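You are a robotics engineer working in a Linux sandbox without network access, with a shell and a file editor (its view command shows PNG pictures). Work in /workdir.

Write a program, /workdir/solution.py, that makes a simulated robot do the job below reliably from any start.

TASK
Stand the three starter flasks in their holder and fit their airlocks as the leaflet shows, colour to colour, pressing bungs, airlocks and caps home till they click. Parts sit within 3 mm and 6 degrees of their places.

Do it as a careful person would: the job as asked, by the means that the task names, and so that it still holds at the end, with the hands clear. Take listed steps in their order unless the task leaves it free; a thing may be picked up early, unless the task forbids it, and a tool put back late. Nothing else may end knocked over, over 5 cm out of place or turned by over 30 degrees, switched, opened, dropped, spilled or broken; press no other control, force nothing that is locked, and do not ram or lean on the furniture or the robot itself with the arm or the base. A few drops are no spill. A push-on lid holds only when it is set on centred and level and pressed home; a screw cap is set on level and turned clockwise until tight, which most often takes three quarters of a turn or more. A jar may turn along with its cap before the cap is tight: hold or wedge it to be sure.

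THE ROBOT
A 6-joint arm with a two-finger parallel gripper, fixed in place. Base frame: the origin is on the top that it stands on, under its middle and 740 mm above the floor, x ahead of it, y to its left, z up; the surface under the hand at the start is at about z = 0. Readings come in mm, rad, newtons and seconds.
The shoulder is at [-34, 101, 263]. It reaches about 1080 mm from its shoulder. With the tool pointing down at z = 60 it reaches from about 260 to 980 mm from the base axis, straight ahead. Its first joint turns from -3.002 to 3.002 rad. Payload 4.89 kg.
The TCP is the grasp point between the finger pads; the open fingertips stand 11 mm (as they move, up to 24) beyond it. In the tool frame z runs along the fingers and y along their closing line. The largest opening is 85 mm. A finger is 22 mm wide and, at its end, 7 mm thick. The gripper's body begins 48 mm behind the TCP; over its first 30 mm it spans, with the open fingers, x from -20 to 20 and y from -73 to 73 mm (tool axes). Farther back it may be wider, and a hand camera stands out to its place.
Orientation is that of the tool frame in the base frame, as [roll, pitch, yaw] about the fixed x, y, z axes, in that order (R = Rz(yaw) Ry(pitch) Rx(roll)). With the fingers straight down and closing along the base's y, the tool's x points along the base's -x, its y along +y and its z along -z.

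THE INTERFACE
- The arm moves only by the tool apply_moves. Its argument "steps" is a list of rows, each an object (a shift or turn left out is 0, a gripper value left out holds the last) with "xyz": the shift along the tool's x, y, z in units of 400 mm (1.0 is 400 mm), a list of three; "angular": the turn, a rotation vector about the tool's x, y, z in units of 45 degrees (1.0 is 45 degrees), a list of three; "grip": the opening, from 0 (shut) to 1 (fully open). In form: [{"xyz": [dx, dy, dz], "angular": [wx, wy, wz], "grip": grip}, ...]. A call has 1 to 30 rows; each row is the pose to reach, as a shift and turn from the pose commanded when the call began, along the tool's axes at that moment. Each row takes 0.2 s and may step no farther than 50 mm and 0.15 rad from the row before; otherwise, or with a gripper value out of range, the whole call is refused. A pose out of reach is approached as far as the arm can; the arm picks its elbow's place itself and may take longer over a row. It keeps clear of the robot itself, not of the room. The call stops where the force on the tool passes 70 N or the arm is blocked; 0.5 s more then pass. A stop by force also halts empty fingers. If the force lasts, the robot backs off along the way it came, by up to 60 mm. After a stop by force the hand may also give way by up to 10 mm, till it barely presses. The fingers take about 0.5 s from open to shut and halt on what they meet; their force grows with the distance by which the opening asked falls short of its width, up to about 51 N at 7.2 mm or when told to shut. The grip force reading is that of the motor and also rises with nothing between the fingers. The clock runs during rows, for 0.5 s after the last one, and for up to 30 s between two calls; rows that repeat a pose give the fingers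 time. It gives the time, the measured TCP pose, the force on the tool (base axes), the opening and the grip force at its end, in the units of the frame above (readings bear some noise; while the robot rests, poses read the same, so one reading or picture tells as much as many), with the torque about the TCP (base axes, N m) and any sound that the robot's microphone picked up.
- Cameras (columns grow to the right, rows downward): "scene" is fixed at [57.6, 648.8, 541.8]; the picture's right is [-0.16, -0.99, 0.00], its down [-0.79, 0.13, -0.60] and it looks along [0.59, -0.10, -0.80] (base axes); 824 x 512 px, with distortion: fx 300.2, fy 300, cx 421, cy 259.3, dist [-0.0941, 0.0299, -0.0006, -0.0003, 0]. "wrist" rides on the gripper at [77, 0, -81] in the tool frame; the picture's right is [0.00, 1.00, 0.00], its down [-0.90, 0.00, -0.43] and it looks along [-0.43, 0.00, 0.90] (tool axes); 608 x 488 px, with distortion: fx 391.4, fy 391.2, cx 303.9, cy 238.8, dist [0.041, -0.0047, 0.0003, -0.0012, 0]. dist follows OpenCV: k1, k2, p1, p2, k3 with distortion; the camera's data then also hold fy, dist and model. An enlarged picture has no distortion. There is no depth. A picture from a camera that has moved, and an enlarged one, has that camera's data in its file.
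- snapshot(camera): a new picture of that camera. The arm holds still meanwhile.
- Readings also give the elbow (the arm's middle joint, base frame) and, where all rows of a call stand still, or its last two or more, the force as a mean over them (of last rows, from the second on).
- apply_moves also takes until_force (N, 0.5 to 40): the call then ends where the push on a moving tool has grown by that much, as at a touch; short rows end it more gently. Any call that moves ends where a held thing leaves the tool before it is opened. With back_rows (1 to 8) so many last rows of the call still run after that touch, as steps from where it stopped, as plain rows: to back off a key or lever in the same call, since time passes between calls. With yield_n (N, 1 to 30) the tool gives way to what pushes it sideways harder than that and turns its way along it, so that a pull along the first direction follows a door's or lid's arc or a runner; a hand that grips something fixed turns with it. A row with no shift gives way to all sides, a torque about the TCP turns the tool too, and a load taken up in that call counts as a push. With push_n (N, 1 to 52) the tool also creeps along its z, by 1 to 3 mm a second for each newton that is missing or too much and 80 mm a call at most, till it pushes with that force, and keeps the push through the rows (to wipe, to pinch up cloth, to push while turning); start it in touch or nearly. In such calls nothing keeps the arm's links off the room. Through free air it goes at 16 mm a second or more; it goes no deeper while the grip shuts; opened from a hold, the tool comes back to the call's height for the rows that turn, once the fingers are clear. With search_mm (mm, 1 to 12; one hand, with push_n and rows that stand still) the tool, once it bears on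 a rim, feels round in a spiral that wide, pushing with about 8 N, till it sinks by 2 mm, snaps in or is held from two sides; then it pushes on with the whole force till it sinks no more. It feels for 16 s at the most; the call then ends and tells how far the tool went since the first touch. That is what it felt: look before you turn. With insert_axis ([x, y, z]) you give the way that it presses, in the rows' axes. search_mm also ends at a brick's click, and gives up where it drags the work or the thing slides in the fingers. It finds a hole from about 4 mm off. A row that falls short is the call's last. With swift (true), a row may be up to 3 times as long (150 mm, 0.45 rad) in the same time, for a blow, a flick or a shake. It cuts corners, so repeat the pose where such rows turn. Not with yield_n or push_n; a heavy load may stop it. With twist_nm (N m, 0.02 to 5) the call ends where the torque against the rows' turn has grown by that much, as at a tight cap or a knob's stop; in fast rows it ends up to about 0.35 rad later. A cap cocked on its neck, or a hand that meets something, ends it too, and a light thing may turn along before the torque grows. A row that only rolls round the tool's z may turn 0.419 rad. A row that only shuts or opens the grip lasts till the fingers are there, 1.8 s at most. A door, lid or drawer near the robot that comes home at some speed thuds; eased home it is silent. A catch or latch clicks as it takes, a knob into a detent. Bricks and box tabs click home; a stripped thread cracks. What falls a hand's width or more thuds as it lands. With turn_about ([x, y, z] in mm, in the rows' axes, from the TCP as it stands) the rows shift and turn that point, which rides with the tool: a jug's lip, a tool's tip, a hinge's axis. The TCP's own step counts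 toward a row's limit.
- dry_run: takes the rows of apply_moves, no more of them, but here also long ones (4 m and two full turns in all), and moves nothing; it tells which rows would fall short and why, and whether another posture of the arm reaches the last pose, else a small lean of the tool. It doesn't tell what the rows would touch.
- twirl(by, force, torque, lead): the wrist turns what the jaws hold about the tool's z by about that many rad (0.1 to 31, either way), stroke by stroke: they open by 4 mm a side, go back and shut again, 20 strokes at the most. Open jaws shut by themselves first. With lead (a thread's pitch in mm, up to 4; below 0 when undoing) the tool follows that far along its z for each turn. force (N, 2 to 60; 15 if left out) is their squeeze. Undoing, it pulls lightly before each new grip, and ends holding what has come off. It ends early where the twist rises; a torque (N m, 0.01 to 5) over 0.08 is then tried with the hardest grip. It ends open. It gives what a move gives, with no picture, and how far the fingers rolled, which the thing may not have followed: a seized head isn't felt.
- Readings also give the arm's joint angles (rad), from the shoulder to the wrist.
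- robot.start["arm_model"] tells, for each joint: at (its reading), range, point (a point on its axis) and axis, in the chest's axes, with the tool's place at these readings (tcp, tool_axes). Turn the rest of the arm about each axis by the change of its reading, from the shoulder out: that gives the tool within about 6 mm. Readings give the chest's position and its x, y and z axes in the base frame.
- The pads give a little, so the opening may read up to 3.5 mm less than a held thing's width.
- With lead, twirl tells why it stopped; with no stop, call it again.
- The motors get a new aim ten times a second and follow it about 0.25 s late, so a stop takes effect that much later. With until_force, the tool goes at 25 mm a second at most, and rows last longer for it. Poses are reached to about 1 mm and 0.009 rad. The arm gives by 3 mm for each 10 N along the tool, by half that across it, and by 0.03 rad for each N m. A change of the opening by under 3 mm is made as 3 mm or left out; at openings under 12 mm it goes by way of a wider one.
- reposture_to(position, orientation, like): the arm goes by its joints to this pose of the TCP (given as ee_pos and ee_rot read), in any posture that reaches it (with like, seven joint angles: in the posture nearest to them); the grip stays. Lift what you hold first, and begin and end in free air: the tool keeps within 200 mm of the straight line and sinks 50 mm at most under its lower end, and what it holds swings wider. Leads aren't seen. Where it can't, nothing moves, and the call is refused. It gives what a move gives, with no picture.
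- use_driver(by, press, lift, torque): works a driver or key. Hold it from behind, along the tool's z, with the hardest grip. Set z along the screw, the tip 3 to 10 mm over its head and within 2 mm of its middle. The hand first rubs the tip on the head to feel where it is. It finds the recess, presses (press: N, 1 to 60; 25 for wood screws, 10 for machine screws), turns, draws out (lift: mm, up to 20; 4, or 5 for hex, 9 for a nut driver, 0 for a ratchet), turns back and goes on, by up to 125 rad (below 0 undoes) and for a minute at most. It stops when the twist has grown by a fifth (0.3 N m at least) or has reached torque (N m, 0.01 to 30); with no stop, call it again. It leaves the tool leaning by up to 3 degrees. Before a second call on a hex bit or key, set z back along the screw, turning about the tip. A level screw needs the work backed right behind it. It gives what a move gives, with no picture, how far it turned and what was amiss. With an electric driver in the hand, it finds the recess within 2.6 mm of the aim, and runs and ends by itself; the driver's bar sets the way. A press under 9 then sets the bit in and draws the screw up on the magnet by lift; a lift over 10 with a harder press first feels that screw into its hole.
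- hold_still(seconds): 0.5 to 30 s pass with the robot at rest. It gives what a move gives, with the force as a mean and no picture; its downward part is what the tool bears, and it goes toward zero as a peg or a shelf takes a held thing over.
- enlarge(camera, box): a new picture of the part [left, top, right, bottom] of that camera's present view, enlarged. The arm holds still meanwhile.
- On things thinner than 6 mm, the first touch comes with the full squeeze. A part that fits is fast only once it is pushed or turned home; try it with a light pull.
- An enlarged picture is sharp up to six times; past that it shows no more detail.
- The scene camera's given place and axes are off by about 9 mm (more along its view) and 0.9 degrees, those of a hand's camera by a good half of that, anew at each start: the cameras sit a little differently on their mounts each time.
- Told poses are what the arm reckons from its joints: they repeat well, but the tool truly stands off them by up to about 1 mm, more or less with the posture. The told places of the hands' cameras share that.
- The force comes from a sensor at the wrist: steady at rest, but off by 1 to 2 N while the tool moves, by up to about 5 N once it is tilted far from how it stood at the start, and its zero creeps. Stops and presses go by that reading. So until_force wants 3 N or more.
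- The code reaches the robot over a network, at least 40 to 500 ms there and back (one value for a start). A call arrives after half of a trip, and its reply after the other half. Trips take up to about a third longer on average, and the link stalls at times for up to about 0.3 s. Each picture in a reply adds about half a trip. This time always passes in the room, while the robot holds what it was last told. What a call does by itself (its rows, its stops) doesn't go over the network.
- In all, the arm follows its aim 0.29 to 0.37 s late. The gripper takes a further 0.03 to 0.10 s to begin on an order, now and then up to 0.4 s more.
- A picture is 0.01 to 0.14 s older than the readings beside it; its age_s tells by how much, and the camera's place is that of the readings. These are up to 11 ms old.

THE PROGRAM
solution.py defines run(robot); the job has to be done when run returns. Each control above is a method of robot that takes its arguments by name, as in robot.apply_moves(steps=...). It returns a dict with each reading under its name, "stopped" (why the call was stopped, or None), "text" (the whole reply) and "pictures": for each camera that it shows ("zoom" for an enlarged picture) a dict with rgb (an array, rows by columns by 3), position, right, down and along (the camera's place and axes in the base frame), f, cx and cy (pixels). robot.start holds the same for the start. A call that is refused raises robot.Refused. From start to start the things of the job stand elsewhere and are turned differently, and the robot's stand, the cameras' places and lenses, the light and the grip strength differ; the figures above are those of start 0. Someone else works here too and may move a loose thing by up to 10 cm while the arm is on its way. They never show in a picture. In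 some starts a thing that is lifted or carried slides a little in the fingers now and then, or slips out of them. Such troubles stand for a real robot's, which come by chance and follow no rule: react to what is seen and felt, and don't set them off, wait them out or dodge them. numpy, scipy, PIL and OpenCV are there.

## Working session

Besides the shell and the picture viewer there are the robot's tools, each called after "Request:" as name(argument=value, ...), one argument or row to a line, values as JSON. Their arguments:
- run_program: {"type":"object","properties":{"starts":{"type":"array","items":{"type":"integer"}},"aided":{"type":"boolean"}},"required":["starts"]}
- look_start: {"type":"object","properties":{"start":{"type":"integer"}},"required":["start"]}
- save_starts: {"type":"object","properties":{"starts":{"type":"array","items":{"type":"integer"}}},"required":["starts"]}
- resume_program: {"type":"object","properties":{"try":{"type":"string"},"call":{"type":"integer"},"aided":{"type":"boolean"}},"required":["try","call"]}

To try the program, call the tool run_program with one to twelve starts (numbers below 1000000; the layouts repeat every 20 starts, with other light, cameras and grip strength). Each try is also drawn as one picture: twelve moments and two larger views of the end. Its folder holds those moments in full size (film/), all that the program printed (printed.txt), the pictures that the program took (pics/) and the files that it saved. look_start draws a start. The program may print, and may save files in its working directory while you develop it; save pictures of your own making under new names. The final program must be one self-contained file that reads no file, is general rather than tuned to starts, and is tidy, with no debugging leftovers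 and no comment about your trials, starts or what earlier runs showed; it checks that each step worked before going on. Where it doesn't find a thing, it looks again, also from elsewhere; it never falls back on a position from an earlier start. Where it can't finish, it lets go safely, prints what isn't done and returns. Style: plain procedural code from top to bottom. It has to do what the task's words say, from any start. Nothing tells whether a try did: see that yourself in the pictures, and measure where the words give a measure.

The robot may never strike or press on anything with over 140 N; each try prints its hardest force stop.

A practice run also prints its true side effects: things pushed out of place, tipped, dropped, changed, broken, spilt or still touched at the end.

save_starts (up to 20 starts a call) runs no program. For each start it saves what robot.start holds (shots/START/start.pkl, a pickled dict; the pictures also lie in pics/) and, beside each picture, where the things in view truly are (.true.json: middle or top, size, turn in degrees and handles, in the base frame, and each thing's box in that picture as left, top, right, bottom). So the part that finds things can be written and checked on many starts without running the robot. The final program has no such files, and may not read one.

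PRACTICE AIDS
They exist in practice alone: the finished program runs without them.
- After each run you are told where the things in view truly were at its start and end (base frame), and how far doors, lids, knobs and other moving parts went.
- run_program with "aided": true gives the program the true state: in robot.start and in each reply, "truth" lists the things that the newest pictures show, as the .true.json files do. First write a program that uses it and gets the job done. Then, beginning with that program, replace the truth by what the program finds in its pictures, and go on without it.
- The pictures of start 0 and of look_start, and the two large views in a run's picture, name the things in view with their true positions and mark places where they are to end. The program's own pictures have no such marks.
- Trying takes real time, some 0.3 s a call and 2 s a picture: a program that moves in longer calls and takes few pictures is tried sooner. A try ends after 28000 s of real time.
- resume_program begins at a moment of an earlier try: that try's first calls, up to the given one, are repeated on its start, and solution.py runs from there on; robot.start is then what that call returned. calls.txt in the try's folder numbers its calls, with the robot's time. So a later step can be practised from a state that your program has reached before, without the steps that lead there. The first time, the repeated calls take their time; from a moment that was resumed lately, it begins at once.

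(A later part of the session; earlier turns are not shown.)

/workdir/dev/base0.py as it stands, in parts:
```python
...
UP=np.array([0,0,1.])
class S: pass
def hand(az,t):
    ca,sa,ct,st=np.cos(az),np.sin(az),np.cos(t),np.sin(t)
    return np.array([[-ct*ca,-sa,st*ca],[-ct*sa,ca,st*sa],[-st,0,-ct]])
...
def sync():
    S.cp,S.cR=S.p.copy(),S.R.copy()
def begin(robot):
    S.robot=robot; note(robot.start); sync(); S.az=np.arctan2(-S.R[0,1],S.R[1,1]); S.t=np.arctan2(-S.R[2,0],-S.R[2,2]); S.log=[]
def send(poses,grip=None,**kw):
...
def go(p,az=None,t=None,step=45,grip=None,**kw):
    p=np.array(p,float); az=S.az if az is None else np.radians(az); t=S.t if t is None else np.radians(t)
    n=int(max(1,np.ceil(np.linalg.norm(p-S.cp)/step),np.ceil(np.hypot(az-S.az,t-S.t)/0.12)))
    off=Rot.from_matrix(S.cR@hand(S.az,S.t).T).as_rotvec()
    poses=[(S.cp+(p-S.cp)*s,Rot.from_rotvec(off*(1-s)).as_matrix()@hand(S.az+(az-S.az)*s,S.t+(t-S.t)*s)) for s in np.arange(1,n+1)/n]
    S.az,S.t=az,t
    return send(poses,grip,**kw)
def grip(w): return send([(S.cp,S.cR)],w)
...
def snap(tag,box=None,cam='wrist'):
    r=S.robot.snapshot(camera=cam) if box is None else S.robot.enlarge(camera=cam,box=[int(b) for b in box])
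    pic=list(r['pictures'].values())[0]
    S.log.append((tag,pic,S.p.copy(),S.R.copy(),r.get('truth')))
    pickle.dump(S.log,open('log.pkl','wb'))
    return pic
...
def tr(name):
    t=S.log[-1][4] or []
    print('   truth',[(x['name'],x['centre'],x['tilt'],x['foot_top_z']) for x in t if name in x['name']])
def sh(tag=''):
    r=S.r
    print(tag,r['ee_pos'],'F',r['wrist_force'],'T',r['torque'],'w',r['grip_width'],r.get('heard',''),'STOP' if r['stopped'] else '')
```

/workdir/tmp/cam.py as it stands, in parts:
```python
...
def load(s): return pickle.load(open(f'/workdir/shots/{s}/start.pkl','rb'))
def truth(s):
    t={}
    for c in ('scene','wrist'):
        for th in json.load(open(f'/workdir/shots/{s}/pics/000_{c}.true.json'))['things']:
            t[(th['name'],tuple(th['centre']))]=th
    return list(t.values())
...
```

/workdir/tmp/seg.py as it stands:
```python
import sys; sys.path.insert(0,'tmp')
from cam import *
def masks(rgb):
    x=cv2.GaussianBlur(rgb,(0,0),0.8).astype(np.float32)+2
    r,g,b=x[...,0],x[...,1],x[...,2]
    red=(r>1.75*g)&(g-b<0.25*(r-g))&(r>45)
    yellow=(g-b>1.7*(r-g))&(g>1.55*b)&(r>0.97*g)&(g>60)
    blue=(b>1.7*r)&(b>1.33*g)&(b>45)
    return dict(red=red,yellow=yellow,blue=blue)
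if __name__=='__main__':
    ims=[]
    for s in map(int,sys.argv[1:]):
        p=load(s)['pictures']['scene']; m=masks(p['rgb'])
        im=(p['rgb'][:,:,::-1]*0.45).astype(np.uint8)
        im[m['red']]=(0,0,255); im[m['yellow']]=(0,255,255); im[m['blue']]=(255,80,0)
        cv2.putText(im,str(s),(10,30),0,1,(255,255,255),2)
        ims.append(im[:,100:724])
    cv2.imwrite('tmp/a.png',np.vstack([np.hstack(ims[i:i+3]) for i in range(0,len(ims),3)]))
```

Request:
resume_program(
  try="009_start8",
  call=9,
  aided=true,
)

```text
start 8: the program ran to its end; ended at 59 s after 22 calls; force stops 2, the hardest at 98 N; side effects: none; picture: runs/025_start8/film.png
truly, at the start (base frame, mm): red taped flask middle [380.0, 250.0, 70.0], turned 128.0 degrees; white airlock bell middle [459.0, 624.0, 21.0], turned -138.0 degrees; yellow taped flask middle [367.0, 503.0, 70.0], turned -70.0 degrees; white airlock bell middle [254.0, 796.0, 21.0], turned -71.0 degrees; blue taped flask middle [162.0, 291.0, 70.0], turned 110.0 degrees; white airlock bell middle [156.0, 526.0, 21.0], turned -86.0 degrees; red bung middle [140.0, 661.0, 16.0], turned 129.0 degrees; red banded airlock middle [-9.0, 883.0, 17.0], turned 166.0 degrees; red dust cap middle [62.0, 650.0, 6.0], turned 88.0 degrees; yellow bung middle [469.0, 899.0, 16.0], turned 46.0 degrees; yellow banded airlock middle [161.0, 779.0, 17.0], turned 161.0 degrees; yellow dust cap middle [413.0, 823.0, 6.0], turned -69.0 degrees; blue bung middle [83.0, 494.0, 16.0], turned -35.0 degrees; blue banded airlock middle [422.0, 728.0, 17.0], turned -93.0 degrees; blue dust cap middle [376.0, 642.0, 6.0], turned 82.0 degrees; airlock leaflet middle [-80.0, 572.0, 133.0], turned 89.0 degrees
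truly, at the end (base frame, mm): red taped flask middle [380.0, 250.0, 70.0], turned 128.0 degrees; white airlock bell middle [459.0, 624.0, 21.0], turned -138.0 degrees; yellow taped flask middle [243.0, 545.0, 79.0], turned -74.0 degrees; white airlock bell middle [254.0, 796.0, 21.0], turned -71.0 degrees; blue taped flask middle [162.0, 291.0, 70.0], turned 110.0 degrees; white airlock bell middle [156.0, 526.0, 21.0], turned -86.0 degrees; red bung middle [140.0, 661.0, 16.0], turned 129.0 degrees; red banded airlock middle [-9.0, 883.0, 17.0], turned 166.0 degrees; red dust cap middle [62.0, 650.0, 6.0], turned 88.0 degrees; yellow bung middle [469.0, 899.0, 16.0], turned 46.0 degrees; yellow banded airlock middle [161.0, 779.0, 17.0], turned 161.0 degrees; yellow dust cap middle [413.0, 823.0, 6.0], turned -69.0 degrees; blue bung middle [83.0, 494.0, 16.0], turned -35.0 degrees; blue banded airlock middle [422.0, 728.0, 17.0], turned -93.0 degrees; blue dust cap middle [376.0, 642.0, 6.0], turned 82.0 degrees; airlock leaflet middle [-80.0, 572.0, 133.0], turned 89.0 degrees
touch [244.1, 539.5, 146.3] F [1.1, -1.2, -0.9] T [0.16, 0.01, -0.01] w 35.1  STOP
   truth [('yellow taped flask', [244.0, 539.0, 82.0], 0, [12.0, 152.0])]
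top [243.1, 539.6, 175.7] F [0.5, -0.7, 1.1] T [0.08, 0.09, 0.0] w 26.8  STOP
press 28 [245.1, 540.4, 153.0] F [0.9, -1.1, 12.4] T [0.22, 0.02, 0.04] w 30.7  
held [243.9, 540.4, 151.8] F [-0.3, 1.1, 9.6] T [0.04, -0.07, -0.01] w 31.7  
   truth [('yellow taped flask', [242.0, 544.0, 79.0], 5, [4.0, 153.0])]
top [244.1, 539.5, 172.6] F [-0.3, -1.0, 1.6] T [0.17, -0.06, 0.01] w 26.0  STOP
press 36 [246.2, 541.3, 173.0] F [-0.6, 0.4, 3.8] T [0.04, 0.09, -0.03] w 23.7  STOP
   truth [('yellow taped flask', [242.0, 544.0, 79.0], 5, [4.0, 153.0])]
top [243.9, 539.2, 172.4] F [0.3, -0.2, 1.0] T [0.05, 0.01, 0.0] w 26.8  STOP
press 44 [247.4, 541.5, 172.8] F [-0.5, -0.4, 5.1] T [-0.01, 0.18, 0.0] w 26.8  STOP
   truth [('yellow taped flask', [243.0, 545.0, 79.0], 5, [5.0, 152.0])]
```

```bash
cd /workdir; cat > dev/e3.py <<'E'
np.set_printoptions(suppress=True)
def run(robot):
    begin(robot)
    B=np.array([245.5,541.5,0])
    go(B+[0,0,280],65,0); snap('bung done'); tr('yellow')
    a=np.array([.326,.946,0]); G=np.array([161,779,17])+19*a
    R=hand(np.radians(71),np.radians(-15)); P=G-R[:,2]*10.5
    go(P+[0,-20,230],71,0,grip=52); go(P-R[:,2]*90,71,-15); snap('air before'); go(P); sh(); grip(0); sh('air grasp')
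    go(P+[0,0,90]); snap('held air'); tr('yellow banded'); go([200,720,320],90,20)
    R=hand(np.radians(110),np.radians(75)); P=B-R[:,2]*10.5
    go(P+[0,0,320],110,75); go(P+[0,0,240]); sh(); snap('air over'); tr('yellow')
    go(P+[0,0,185],step=4,until_force=4); sh('air touch'); snap('touch'); tr('yellow banded')
    for f in (10,20,30,45):
        send([(S.cp,S.cR)]*5,push_n=f,insert_axis=(S.cR.T@-UP).tolist()); sh('push %d'%f); sync()
        if S.r.get('heard'): break
    snap('air in'); tr('yellow')
    grip(60); sh(); go(S.p+[0,0,110]); go(B+[0,0,330],90,0); snap('air done'); tr('yellow')
E
cat dev/base0.py dev/e3.py > solution.py
```

```text
(no output)
```

Request:
resume_program(
  try="009_start8",
  call=32,
  aided=true,
)

```text
start 8: the program ran to its end; ended at 84 s after 24 calls; force stops 1, the hardest at 70 N; side effects: none; picture: runs/026_start8/film.png
truly, at the start (base frame, mm): red taped flask middle [380.0, 250.0, 70.0], turned 128.0 degrees; white airlock bell middle [459.0, 624.0, 21.0], turned -138.0 degrees; yellow taped flask middle [367.0, 503.0, 70.0], turned -70.0 degrees; white airlock bell middle [254.0, 796.0, 21.0], turned -71.0 degrees; blue taped flask middle [162.0, 291.0, 70.0], turned 110.0 degrees; white airlock bell middle [156.0, 526.0, 21.0], turned -86.0 degrees; red bung middle [140.0, 661.0, 16.0], turned 129.0 degrees; red banded airlock middle [-9.0, 883.0, 17.0], turned 166.0 degrees; red dust cap middle [62.0, 650.0, 6.0], turned 88.0 degrees; yellow bung middle [469.0, 899.0, 16.0], turned 46.0 degrees; yellow banded airlock middle [161.0, 779.0, 17.0], turned 161.0 degrees; yellow dust cap middle [413.0, 823.0, 6.0], turned -69.0 degrees; blue bung middle [83.0, 494.0, 16.0], turned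 -35.0 degrees; blue banded airlock middle [422.0, 728.0, 17.0], turned -93.0 degrees; blue dust cap middle [376.0, 642.0, 6.0], turned 82.0 degrees; airlock leaflet middle [-80.0, 572.0, 133.0], turned 89.0 degrees
truly, at the end (base frame, mm): red taped flask middle [380.0, 250.0, 70.0], turned 128.0 degrees; white airlock bell middle [459.0, 624.0, 21.0], turned -138.0 degrees; yellow taped flask middle [242.0, 544.0, 79.0], turned -71.0 degrees; white airlock bell middle [254.0, 796.0, 21.0], turned -71.0 degrees; blue taped flask middle [162.0, 291.0, 70.0], turned 110.0 degrees; white airlock bell middle [156.0, 526.0, 21.0], turned -86.0 degrees; red bung middle [140.0, 661.0, 16.0], turned 129.0 degrees; red banded airlock middle [-9.0, 883.0, 17.0], turned 166.0 degrees; red dust cap middle [62.0, 650.0, 6.0], turned 88.0 degrees; yellow bung middle [238.0, 548.0, 144.0], turned 50.0 degrees; yellow banded airlock middle [174.0, 876.0, 17.0], turned -14.0 degrees; yellow dust cap middle [413.0, 823.0, 6.0], turned -69.0 degrees; blue bung middle [83.0, 494.0, 16.0], turned -35.0 degrees; blue banded airlock middle [422.0, 728.0, 17.0], turned -93.0 degrees; blue dust cap middle [376.0, 642.0, 6.0], turned 82.0 degrees; airlock leaflet middle [-80.0, 572.0, 133.0], turned 89.0 degrees
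   truth [('yellow taped flask', [245.0, 541.0, 82.0], 1, [11.0, 153.0]), ('yellow bung', [246.0, 542.0, 148.0], 1, [132.0, 165.0]), ('yellow banded airlock', [161.0, 779.0, 17.0], 90, [0.0, 34.0]), ('yellow dust cap', [413.0, 823.0, 6.0], 0, [0.0, 12.0])]
 [165.9, 798.3, 21.0] F [3.6, -1.8, 39.2] T [0.2, -0.31, 0.03] w 55.9  
air grasp [167.5, 798.7, 25.6] F [0.4, -3.5, 5.8] T [-0.04, 0.06, -0.04] w 0.0  STOP
   truth [('yellow banded airlock', [174.0, 876.0, 17.0], 90, [-3.0, 38.0])]
 [250.2, 531.1, 240.5] F [0.8, 0.3, -0.2] T [0.01, 0.07, 0.16] w 0.0  
   truth [('yellow taped flask', [245.0, 541.0, 82.0], 1, [11.0, 153.0]), ('yellow bung', [246.0, 542.0, 148.0], 1, [132.0, 165.0]), ('yellow banded airlock', [174.0, 876.0, 17.0], 90, [-3.0, 38.0]), ('yellow dust cap', [413.0, 823.0, 6.0], 0, [0.0, 12.0])]
air touch [250.9, 531.1, 185.4] F [0.4, 1.1, 0.5] T [-0.1, 0.01, 0.16] w 0.0  
   truth [('yellow banded airlock', [174.0, 876.0, 17.0], 90, [-3.0, 38.0])]
push 10 [249.9, 530.7, 180.4] F [0.4, 1.6, 13.4] T [0.2, 0.18, 0.16] w 0.0  
push 20 [250.3, 530.9, 180.3] F [1.4, 1.3, 19.9] T [0.3, 0.24, 0.15] w 0.0  
push 30 [249.9, 530.4, 180.0] F [1.3, 2.0, 31.4] T [0.6, 0.36, 0.15] w 0.0  
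push 45 [249.7, 530.0, 179.4] F [0.6, 3.3, 44.8] T [0.92, 0.39, 0.09] w 0.0  
   truth [('yellow taped flask', [245.0, 541.0, 82.0], 1, [11.0, 153.0]), ('yellow bung', [245.0, 542.0, 148.0], 1, [132.0, 165.0]), ('yellow banded airlock', [174.0, 876.0, 17.0], 90, [-3.0, 38.0]), ('yellow dust cap', [413.0, 823.0, 6.0], 0, [0.0, 12.0])]
 [250.0, 530.1, 179.4] F [0.4, 1.1, 0.0] T [-0.03, 0.04, 0.13] w 60.3  
   truth [('yellow taped flask', [242.0, 544.0, 79.0], 5, [4.0, 153.0]), ('yellow bung', [238.0, 548.0, 144.0], 5, [127.0, 162.0]), ('yellow banded airlock', [174.0, 876.0, 17.0], 90, [-3.0, 38.0]), ('yellow dust cap', [413.0, 823.0, 6.0], 0, [0.0, 12.0])]
```

```bash
cd /workdir; python3 - <<'E'
import pickle,cv2,numpy as np
for run,name in (('026_start8','yellow banded'),('021_start8','yellow taped')):
    L=pickle.load(open(f'/workdir/runs/{run}/log.pkl','rb'))
    for l in L[:5]: print(run,l[0],l[2].round(),[x['centre'] for x in l[4] if name in x['name']])
E
cat runs/026_start8/calls.txt | sed -n 30,42p
```

```text
026_start8 bung done [244. 542. 260.] [[161.0, 779.0, 17.0]]
026_start8 air before [172. 817.  88.] [[167.0, 841.0, 17.0]]
026_start8 held air [168. 799. 116.] [[174.0, 876.0, 17.0]]
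026_start8 air over [250. 531. 240.] [[174.0, 876.0, 17.0]]
026_start8 touch [251. 531. 185.] [[174.0, 876.0, 17.0]]
021_start8 x [243. 540. 201.] [[248.0, 537.0, 79.0]]
021_start8 x [243. 539. 201.] [[248.0, 537.0, 79.0]]
021_start8 x [366. 502. 200.] [[367.0, 513.0, 70.0]]
021_start8 x [243. 538. 200.] [[372.0, 418.0, 70.0]]
021_start8 x [243. 538. 200.] [[372.0, 418.0, 70.0]]
30 43.8 s apply_moves
31 44.1 s snapshot
32 46.0 s apply_moves
33 47.7 s apply_moves
34 47.9 s snapshot
35 50.3 s apply_moves
36 52.0 s apply_moves
37 52.3 s snapshot
38 54.3 s apply_moves
39 56.0 s apply_moves
40 57.5 s apply_moves
41 57.8 s snapshot
42 60.0 s apply_moves
```

```bash
cd /workdir; cat > dev/e3.py <<'E'
np.set_printoptions(suppress=True)
def run(robot):
    begin(robot)
    print(S.r['text'][:600]); print(np.degrees([S.az,S.t]))
    B=np.array([245.5,541.5,0])
    go(B+[0,0,280],65,0); print(S.r['text'][:900])
    go(B+[0,0,300],65,0); sh()
E
cat dev/base0.py dev/e3.py > solution.py
```

```text
(no output)
```

Request:
resume_program(
  try="009_start8",
  call=32,
)

```text
start 8: the program ran to its end; ended at 49 s after 2 calls; force stops 0; side effects: none; picture: runs/027_start8/film.png
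truly, at the start (base frame, mm): red taped flask middle [380.0, 250.0, 70.0], turned 128.0 degrees; white airlock bell middle [459.0, 624.0, 21.0], turned -138.0 degrees; yellow taped flask middle [367.0, 503.0, 70.0], turned -70.0 degrees; white airlock bell middle [254.0, 796.0, 21.0], turned -71.0 degrees; blue taped flask middle [162.0, 291.0, 70.0], turned 110.0 degrees; white airlock bell middle [156.0, 526.0, 21.0], turned -86.0 degrees; red bung middle [140.0, 661.0, 16.0], turned 129.0 degrees; red banded airlock middle [-9.0, 883.0, 17.0], turned 166.0 degrees; red dust cap middle [62.0, 650.0, 6.0], turned 88.0 degrees; yellow bung middle [469.0, 899.0, 16.0], turned 46.0 degrees; yellow banded airlock middle [161.0, 779.0, 17.0], turned 161.0 degrees; yellow dust cap middle [413.0, 823.0, 6.0], turned -69.0 degrees; blue bung middle [83.0, 494.0, 16.0], turned -35.0 degrees; blue banded airlock middle [422.0, 728.0, 17.0], turned -93.0 degrees; blue dust cap middle [376.0, 642.0, 6.0], turned 82.0 degrees; airlock leaflet middle [-80.0, 572.0, 133.0], turned 89.0 degrees
truly, at the end (base frame, mm): red taped flask middle [380.0, 250.0, 70.0], turned 128.0 degrees; white airlock bell middle [459.0, 624.0, 21.0], turned -138.0 degrees; yellow taped flask middle [245.0, 541.0, 82.0], turned -71.0 degrees; white airlock bell middle [254.0, 796.0, 21.0], turned -71.0 degrees; blue taped flask middle [162.0, 291.0, 70.0], turned 110.0 degrees; white airlock bell middle [156.0, 526.0, 21.0], turned -86.0 degrees; red bung middle [140.0, 661.0, 16.0], turned 129.0 degrees; red banded airlock middle [-9.0, 883.0, 17.0], turned 166.0 degrees; red dust cap middle [62.0, 650.0, 6.0], turned 88.0 degrees; yellow bung middle [246.0, 542.0, 148.0], turned 49.0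 degrees; yellow banded airlock middle [161.0, 779.0, 17.0], turned 161.0 degrees; yellow dust cap middle [413.0, 823.0, 6.0], turned -69.0 degrees; blue bung middle [83.0, 494.0, 16.0], turned -35.0 degrees; blue banded airlock middle [422.0, 728.0, 17.0], turned -93.0 degrees; blue dust cap middle [376.0, 642.0, 6.0], turned 82.0 degrees; airlock leaflet middle [-80.0, 572.0, 133.0], turned 89.0 degrees
time: 46.0
ee_pos: [242.8, 535.9, 176.7]
ee_rot: [-3.136, 0.414, -2.004]
wrist_force: [0.2, -0.3, 0.4]
mean force: [0.1, -0.33, 0.46]
torque: [0.01, 0.02, 0.03]
grip_width: 56.7
grip_force: 0.1
joint angles: [0.976, 0.288, 0.0, 2.203, 2.901, 1.511, -0.148]
elbow: [122.0, 104.1, 670.0]
joints allow a turn about the tool's z of: [3.142, -2.793]
chest position: [0.0, 0.0, 263.1]
chest axes: [[1.0, 0.0, 0.0], [0.0, 1.0, 0.0], [0.0, 0.0, 1.0]]
[65.05035368 23.72078273]
time: 47.7
ee_pos: [244.5, 541.6, 260.1]
ee_rot: [3.138, -0.03, -2.007]
wrist_force: [0.8, -0.6, 0.2]
torque: [0.1, 0.12, -0.03]
grip_width: 56.7
grip_force: 0.1
joint angles: [1.007, 0.26, 0.0, 1.754, 1.986, 1.571, -0.129]
elbow: [113.1, 96.0, 673.9]
joints allow a turn about the tool's z of: [3.142, -2.793]
chest position: [0.0, 0.0, 263.1]
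chest axes: [[1.0, 0.0, 0.0], [0.0, 1.0, 0.0], [0.0, 0.0, 1.0]]
 [245.4, 541.9, 279.7] F [0.3, 0.1, -0.5] T [0.0, 0.04, -0.03] w 56.7
```

```bash
cd /workdir; cat >> dev/base0.py <<'E'
np.set_printoptions(suppress=True)
def true(name,near=None):
    snap('x'); t=[x for x in S.log[-1][4] if name in x['name']]
    if near is not None: t.sort(key=lambda x:np.linalg.norm(np.array(x['centre'])-near))
    return t[0]
def press(axis=UP,step=3,most=62):
    z=S.p.copy()
    for d in np.arange(step,40,step):
        go(z-axis*d); sh('  press %d'%d)
        if S.r.get('heard') or S.r['stopped'] or S.r['wrist_force'][2]>most: break
    go(S.p.copy()); sh('  relieved')
E
cat > dev/e3.py <<'E'
def run(robot):
    begin(robot)
    B=np.array([245.5,541.5,0])
    go(B+[0,0,280],65,0); sync(); go(B+[0,0,280],65,0)
    last=None
    for i in range(4):
        t=true('yellow banded'); c=np.array(t['centre']); az=(t['yaw']-90)%180; print(c,az)
        if last is not None and np.linalg.norm(c-last)<2: break
        last=c; a=np.array([np.cos(np.radians(az)),np.sin(np.radians(az)),0]); G=c+19*a
        R=hand(np.radians(az),np.radians(-15)); P=G-R[:,2]*10.5
        go(P+[0,-20,230],az,0,grip=52); go(P-R[:,2]*60,az,-15)
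    go(P); sh(); grip(0); sh('air grasp')
    go(P+[0,0,90]); snap('held air'); tr('yellow banded'); go([200,720,320],90,20)
    R=hand(np.radians(110),np.radians(75)); P=B-R[:,2]*10.5
    go(P+[0,0,320],110,75); go(P+[0,0,240]); sh(); snap('air over'); tr('yellow')
    go(P+[0,0,185],step=4,until_force=4); sh('air touch'); snap('touch'); tr('yellow banded')
    press()
    snap('air in'); tr('yellow')
    grip(50); sh(); go(S.p+[0,0,110]); go(B+[0,0,330],90,0); snap('air done'); tr('yellow')
E
cat dev/base0.py dev/e3.py > solution.py
```

```text
(no output)
```

Request:
resume_program(
  try="009_start8",
  call=32,
  aided=true,
)

```text
start 8: the program ran to its end; ended at 93 s after 37 calls; force stops 0; side effects: none; picture: runs/028_start8/film.png
truly, at the start (base frame, mm): red taped flask middle [380.0, 250.0, 70.0], turned 128.0 degrees; white airlock bell middle [459.0, 624.0, 21.0], turned -138.0 degrees; yellow taped flask middle [367.0, 503.0, 70.0], turned -70.0 degrees; white airlock bell middle [254.0, 796.0, 21.0], turned -71.0 degrees; blue taped flask middle [162.0, 291.0, 70.0], turned 110.0 degrees; white airlock bell middle [156.0, 526.0, 21.0], turned -86.0 degrees; red bung middle [140.0, 661.0, 16.0], turned 129.0 degrees; red banded airlock middle [-9.0, 883.0, 17.0], turned 166.0 degrees; red dust cap middle [62.0, 650.0, 6.0], turned 88.0 degrees; yellow bung middle [469.0, 899.0, 16.0], turned 46.0 degrees; yellow banded airlock middle [161.0, 779.0, 17.0], turned 161.0 degrees; yellow dust cap middle [413.0, 823.0, 6.0], turned -69.0 degrees; blue bung middle [83.0, 494.0, 16.0], turned -35.0 degrees; blue banded airlock middle [422.0, 728.0, 17.0], turned -93.0 degrees; blue dust cap middle [376.0, 642.0, 6.0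], turned 82.0 degrees; airlock leaflet middle [-80.0, 572.0, 133.0], turned 89.0 degrees
truly, at the end (base frame, mm): red taped flask middle [380.0, 250.0, 70.0], turned 128.0 degrees; white airlock bell middle [459.0, 624.0, 21.0], turned -138.0 degrees; yellow taped flask middle [245.0, 540.0, 82.0], turned -71.0 degrees; white airlock bell middle [254.0, 796.0, 21.0], turned -71.0 degrees; blue taped flask middle [162.0, 291.0, 70.0], turned 110.0 degrees; white airlock bell middle [156.0, 526.0, 21.0], turned -86.0 degrees; red bung middle [140.0, 661.0, 16.0], turned 129.0 degrees; red banded airlock middle [-9.0, 883.0, 17.0], turned 166.0 degrees; red dust cap middle [62.0, 650.0, 6.0], turned 88.0 degrees; yellow bung middle [245.0, 541.0, 148.0], turned 50.0 degrees; yellow banded airlock middle [174.0, 876.0, 17.0], turned -14.0 degrees; yellow dust cap middle [413.0, 823.0, 6.0], turned -69.0 degrees; blue bung middle [83.0, 494.0, 16.0], turned -35.0 degrees; blue banded airlock middle [422.0, 728.0, 17.0], turned -93.0 degrees; blue dust cap middle [376.0, 642.0, 6.0], turned 82.0 degrees; airlock leaflet middle [-80.0, 572.0, 133.0], turned 89.0 degrees
[161. 779.  17.] 71.0
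[167. 840.  17.] 73.0
[174. 876.  17.] 76.0
[174. 876.  17.] 76.0
 [180.1, 881.0, 198.8] F [0.4, -0.7, 0.7] T [0.11, 0.07, 0.0] w 51.5  
air grasp [180.1, 881.1, 198.9] F [0.5, -0.2, 1.1] T [0.04, 0.07, 0.0] w 0.0  
   truth [('yellow banded airlock', [174.0, 876.0, 17.0], 90, [-3.0, 38.0])]
 [249.5, 532.0, 242.6] F [1.2, -0.1, 1.1] T [-0.14, 0.02, 0.21] w 0.0  
   truth [('yellow taped flask', [245.0, 541.0, 82.0], 1, [11.0, 153.0]), ('yellow bung', [246.0, 542.0, 148.0], 1, [132.0, 165.0]), ('yellow banded airlock', [174.0, 876.0, 17.0], 90, [-3.0, 38.0]), ('yellow dust cap', [413.0, 823.0, 6.0], 0, [0.0, 12.0])]
air touch [249.7, 531.9, 187.7] F [1.0, 0.2, 0.5] T [-0.06, 0.04, 0.17] w 0.0  
   truth [('yellow banded airlock', [174.0, 876.0, 17.0], 90, [-3.0, 38.0])]
  press 3 [250.6, 531.8, 184.4] F [0.3, 0.4, 0.6] T [-0.09, 0.01, 0.1] w 0.0  
  press 6 [250.4, 531.7, 181.1] F [0.6, 0.8, 0.2] T [-0.05, 0.04, 0.16] w 0.0  
  press 9 [250.2, 531.4, 180.5] F [0.4, 1.3, 6.9] T [0.07, 0.11, 0.14] w 0.0  
  press 12 [250.0, 531.2, 180.3] F [-0.3, 2.4, 16.2] T [0.19, 0.16, 0.08] w 0.0  
  press 15 [249.9, 530.9, 180.0] F [-0.3, 3.3, 26.4] T [0.4, 0.24, 0.11] w 0.0  
  press 18 [249.9, 530.8, 179.9] F [0.5, 2.0, 34.4] T [0.56, 0.3, 0.05] w 0.0  
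  press 21 [249.6, 530.5, 179.6] F [0.8, 2.7, 44.5] T [0.78, 0.38, 0.1] w 0.0  
  press 24 [249.4, 530.3, 179.4] F [-1.1, 5.0, 54.5] T [1.04, 0.5, 0.1] w 0.0  
  press 27 [249.5, 530.3, 179.1] F [-0.2, 4.5, 63.7] T [1.24, 0.53, 0.14] w 0.0  
  relieved [249.5, 530.8, 180.6] F [0.1, 2.1, 5.4] T [0.09, 0.12, 0.24] w 0.0  
   truth [('yellow taped flask', [245.0, 540.0, 82.0], 1, [11.0, 153.0]), ('yellow bung', [245.0, 541.0, 148.0], 1, [132.0, 164.0]), ('yellow banded airlock', [174.0, 876.0, 17.0], 90, [-3.0, 38.0]), ('yellow dust cap', [413.0, 823.0, 6.0], 0, [0.0, 12.0])]
 [249.5, 530.8, 180.7] F [1.4, 0.7, 0.2] T [-0.03, 0.08, 0.25] w 50.4  
   truth [('yellow taped flask', [245.0, 540.0, 82.0], 0, [12.0, 153.0]), ('yellow bung', [245.0, 541.0, 148.0], 0, [132.0, 164.0]), ('yellow banded airlock', [174.0, 876.0, 17.0], 90, [-3.0, 38.0]), ('yellow dust cap', [413.0, 823.0, 6.0], 0, [0.0, 12.0])]
```

```bash
cd /workdir; python3 - <<'E'
s=open('dev/e3.py').read()
s=s.replace("np.radians(-15)","0").replace("go(P+[0,-20,230],az,0,grip=52); go(P-R[:,2]*60,az,-15)","go(P+[0,-20,150],az,0,grip=52); go(P-R[:,2]*60,az,0)").replace("np.radians(75)","np.radians(90)").replace("110,75","110,90")
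s=s.replace("go(P+[0,0,320],110,90)","go(P+[0,0,330],110,90)")
open('dev/e3.py','w').write(s)
E
cat dev/base0.py dev/e3.py > solution.py
```

```text
(no output)
```

Request:
resume_program(
  try="009_start8",
  call=32,
  aided=true,
)

```text
start 8: the program ran to its end; ended at 85 s after 30 calls; force stops 0; side effects: none; picture: runs/029_start8/film.png
truly, at the start (base frame, mm): red taped flask middle [380.0, 250.0, 70.0], turned 128.0 degrees; white airlock bell middle [459.0, 624.0, 21.0], turned -138.0 degrees; yellow taped flask middle [367.0, 503.0, 70.0], turned -70.0 degrees; white airlock bell middle [254.0, 796.0, 21.0], turned -71.0 degrees; blue taped flask middle [162.0, 291.0, 70.0], turned 110.0 degrees; white airlock bell middle [156.0, 526.0, 21.0], turned -86.0 degrees; red bung middle [140.0, 661.0, 16.0], turned 129.0 degrees; red banded airlock middle [-9.0, 883.0, 17.0], turned 166.0 degrees; red dust cap middle [62.0, 650.0, 6.0], turned 88.0 degrees; yellow bung middle [469.0, 899.0, 16.0], turned 46.0 degrees; yellow banded airlock middle [161.0, 779.0, 17.0], turned 161.0 degrees; yellow dust cap middle [413.0, 823.0, 6.0], turned -69.0 degrees; blue bung middle [83.0, 494.0, 16.0], turned -35.0 degrees; blue banded airlock middle [422.0, 728.0, 17.0], turned -93.0 degrees; blue dust cap middle [376.0, 642.0, 6.0], turned 82.0 degrees; airlock leaflet middle [-80.0, 572.0, 133.0], turned 89.0 degrees
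truly, at the end (base frame, mm): red taped flask middle [379.0, 252.0, 70.0], turned 127.0 degrees; white airlock bell middle [459.0, 624.0, 21.0], turned -138.0 degrees; yellow taped flask middle [241.0, 543.0, 79.0], turned -71.0 degrees; white airlock bell middle [254.0, 796.0, 21.0], turned -71.0 degrees; blue taped flask middle [162.0, 291.0, 70.0], turned 110.0 degrees; white airlock bell middle [156.0, 526.0, 21.0], turned -86.0 degrees; red bung middle [140.0, 661.0, 16.0], turned 129.0 degrees; red banded airlock middle [-9.0, 883.0, 17.0], turned 166.0 degrees; red dust cap middle [62.0, 650.0, 6.0], turned 88.0 degrees; yellow bung middle [237.0, 547.0, 144.0], turned 50.0 degrees; yellow banded airlock middle [235.0, 549.0, 181.0], turned 48.0 degrees; yellow dust cap middle [413.0, 823.0, 6.0], turned -69.0 degrees; blue bung middle [83.0, 494.0, 16.0], turned -35.0 degrees; blue banded airlock middle [422.0, 728.0, 17.0], turned -93.0 degrees; blue dust cap middle [376.0, 642.0, 6.0], turned 82.0 degrees; airlock leaflet middle [-80.0, 572.0, 133.0], turned 89.0 degrees
[161. 779.  17.] 71.0
[172. 867.  17.] 76.0
[174. 876.  17.] 76.0
[174. 876.  17.] 76.0
 [178.4, 894.9, 28.2] F [0.3, -0.7, 0.7] T [0.1, 0.04, 0.01] w 51.5  
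air grasp [178.5, 894.9, 27.5] F [0.2, -0.7, 0.6] T [0.08, 0.04, 0.01] w 33.3  
   truth [('yellow banded airlock', [174.0, 875.0, 107.0], 90, [86.0, 128.0])]
 [250.5, 531.4, 290.9] F [0.7, 1.1, 0.4] T [-0.08, 0.01, 0.17] w 33.3  STOP
   truth [('yellow taped flask', [245.0, 541.0, 82.0], 1, [11.0, 153.0]), ('yellow bung', [246.0, 542.0, 148.0], 1, [132.0, 165.0]), ('yellow banded airlock', [247.0, 542.0, 271.0], 0, [224.0, 318.0]), ('yellow dust cap', [413.0, 823.0, 6.0], 0, [0.0, 12.0])]
air touch [250.5, 531.0, 287.6] F [0.9, 1.3, 0.7] T [-0.1, 0.01, 0.21] w 33.3  STOP
   truth [('yellow banded airlock', [247.0, 541.0, 268.0], 1, [220.0, 315.0])]
  press 3 [250.5, 530.8, 286.4] F [0.9, 1.3, 0.7] T [-0.1, 0.0, 0.21] w 33.3  
  press 6 [246.7, 532.2, 297.2] F [0.8, 0.8, 0.3] T [-0.04, 0.01, 0.17] w 33.3  STOP
  relieved [246.8, 532.2, 297.1] F [0.6, 0.8, 0.6] T [-0.09, -0.02, 0.13] w 33.3  
   truth [('yellow taped flask', [245.0, 541.0, 82.0], 1, [11.0, 153.0]), ('yellow bung', [246.0, 542.0, 148.0], 1, [132.0, 165.0]), ('yellow banded airlock', [243.0, 543.0, 277.0], 1, [230.0, 324.0]), ('yellow dust cap', [413.0, 823.0, 6.0], 0, [0.0, 12.0])]
 [246.7, 532.2, 297.1] F [0.9, 1.1, 0.4] T [-0.05, 0.01, 0.19] w 49.9  
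   truth [('yellow taped flask', [241.0, 543.0, 79.0], 5, [4.0, 153.0]), ('yellow bung', [237.0, 547.0, 144.0], 5, [127.0, 162.0]), ('yellow banded airlock', [235.0, 549.0, 181.0], 5, [132.0, 229.0]), ('yellow dust cap', [413.0, 823.0, 6.0], 0, [0.0, 12.0])]
```

```bash
cd /workdir; cat tmp/room.py | head -60; python3 - <<'E'
import pickle,numpy as np,sys
sys.path.insert(0,'tmp')
from cam import *
H=pickle.load(open('tmp/holders.pkl','rb'))
from collections import defaultdict
D=defaultdict(list)
for s in range(60):
    c,y=H[s%20]; y=np.round(y/(np.pi/2))*np.pi/2
    M=np.array([[np.cos(y),np.sin(y)],[-np.sin(y),np.cos(y)]])
    for t in truth(s):
        if any(k in t['name'] for k in ('flask','bung','dust cap','bell','banded')): continue
        p=M@(np.array(t['centre'][:2])-c[:2])
        D[t['name']].append((p[0],p[1],t['foot_top_z'][1],max(t['size'][:2])))
for k,v in sorted(D.items()):
    v=np.array(v); print(k,len(v),'x',v[:,0].min().round(),v[:,0].max().round(),'y',v[:,1].min().round(),v[:,1].max().round(),'top',v[:,2].max(),'size',v[:,3].max())
E
```

```text
import sys; sys.path.insert(0,'tmp')
from cam import *
from seg import masks
np.set_printoptions(precision=0,suppress=True,linewidth=200)
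def holder(p):
    g=np.stack(np.meshgrid(np.arange(-300,1200,4.),np.arange(-900,1100,4.),indexing='ij'),-1)
    uv=project(p,np.c_[g.reshape(-1,2),np.full(g.size//2,10.)]).reshape(*g.shape).astype(np.float32)
    m=masks(p['rgb']); k=np.hypot(*np.mgrid[-10:11,-10:11])*4
    ker=((k<28)/(k<28).sum()-((k>32)&(k<42))/((k>32)&(k<42)).sum()).astype(np.float32)
    D=[cv2.filter2D(cv2.remap(m[c].astype(np.float32),uv[...,0],uv[...,1],1),-1,ker) for c in ('red','yellow','blue')]
    best=(0,)
    for a in np.radians(np.arange(0,360,1.5)):
        d=107/4*np.array([np.cos(a),np.sin(a)])
        sh=lambda I,d: cv2.warpAffine(I,np.array([[1,0,d[1]],[0,1,d[0]]]),I.shape[::-1])
        s=sh(D[0],d)+D[1]+sh(D[2],-d); i=np.unravel_index(s.argmax(),s.shape)
        if s[i]>best[0]: best=(s[i],g[i],a)
    return best
H={}
for s in range(20):
    r=[holder(load(k)['pictures']['scene']) for k in (s,s+20,s+40) if k!=59]
    c=np.mean([x[1] for x in r],0); a=np.angle(np.sum([np.exp(1j*x[2]) for x in r])); H[s]=(c,a)
    T=sum([truth(k) for k in (s,s+20,s+40)],[])
    q=np.round(a/(np.pi/2))*np.pi/2; e=np.array([[np.cos(q),np.sin(q)],[-np.sin(q),np.cos(q)]])
    get=lambda n:[ (e@(np.array(t['centre'][:2])-c),round((t['yaw']-np.degrees(q)+90)%180-90)) for t in T if n in t['name']][:1]
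    P=np.array([e@(np.array(t['centre'][:2])-c) for t in T if any(k in t['name'] for k in ('red','yellow','blue','bell'))])
    print(s,[round(float(x[0]),1) for x in r],c,round(np.degrees(a)),'base',e@-c,'leaf',get('airlock leaflet'),'stand',get('stand'),'hop',get('hopper'),P.min(0),P.max(0))
pickle.dump(H,open('tmp/holders.pkl','wb'))
airlock leaflet 30 x -115.0 29.0 y 311.0 345.0 top 265.0 size 420.0
airlock stand 5 x 255.0 303.0 y 149.0 165.0 top 36.0 size 184.0
grain hopper 4 x 506.0 542.0 y 73.0 123.0 top 100.0 size 170.0
long dip tube 2 x -651.0 -651.0 y -65.0 -65.0 top 240.0 size 22.0
wing nut 2 x -644.0 -640.0 y -258.0 -249.0 top 57.0 size 27.0
```

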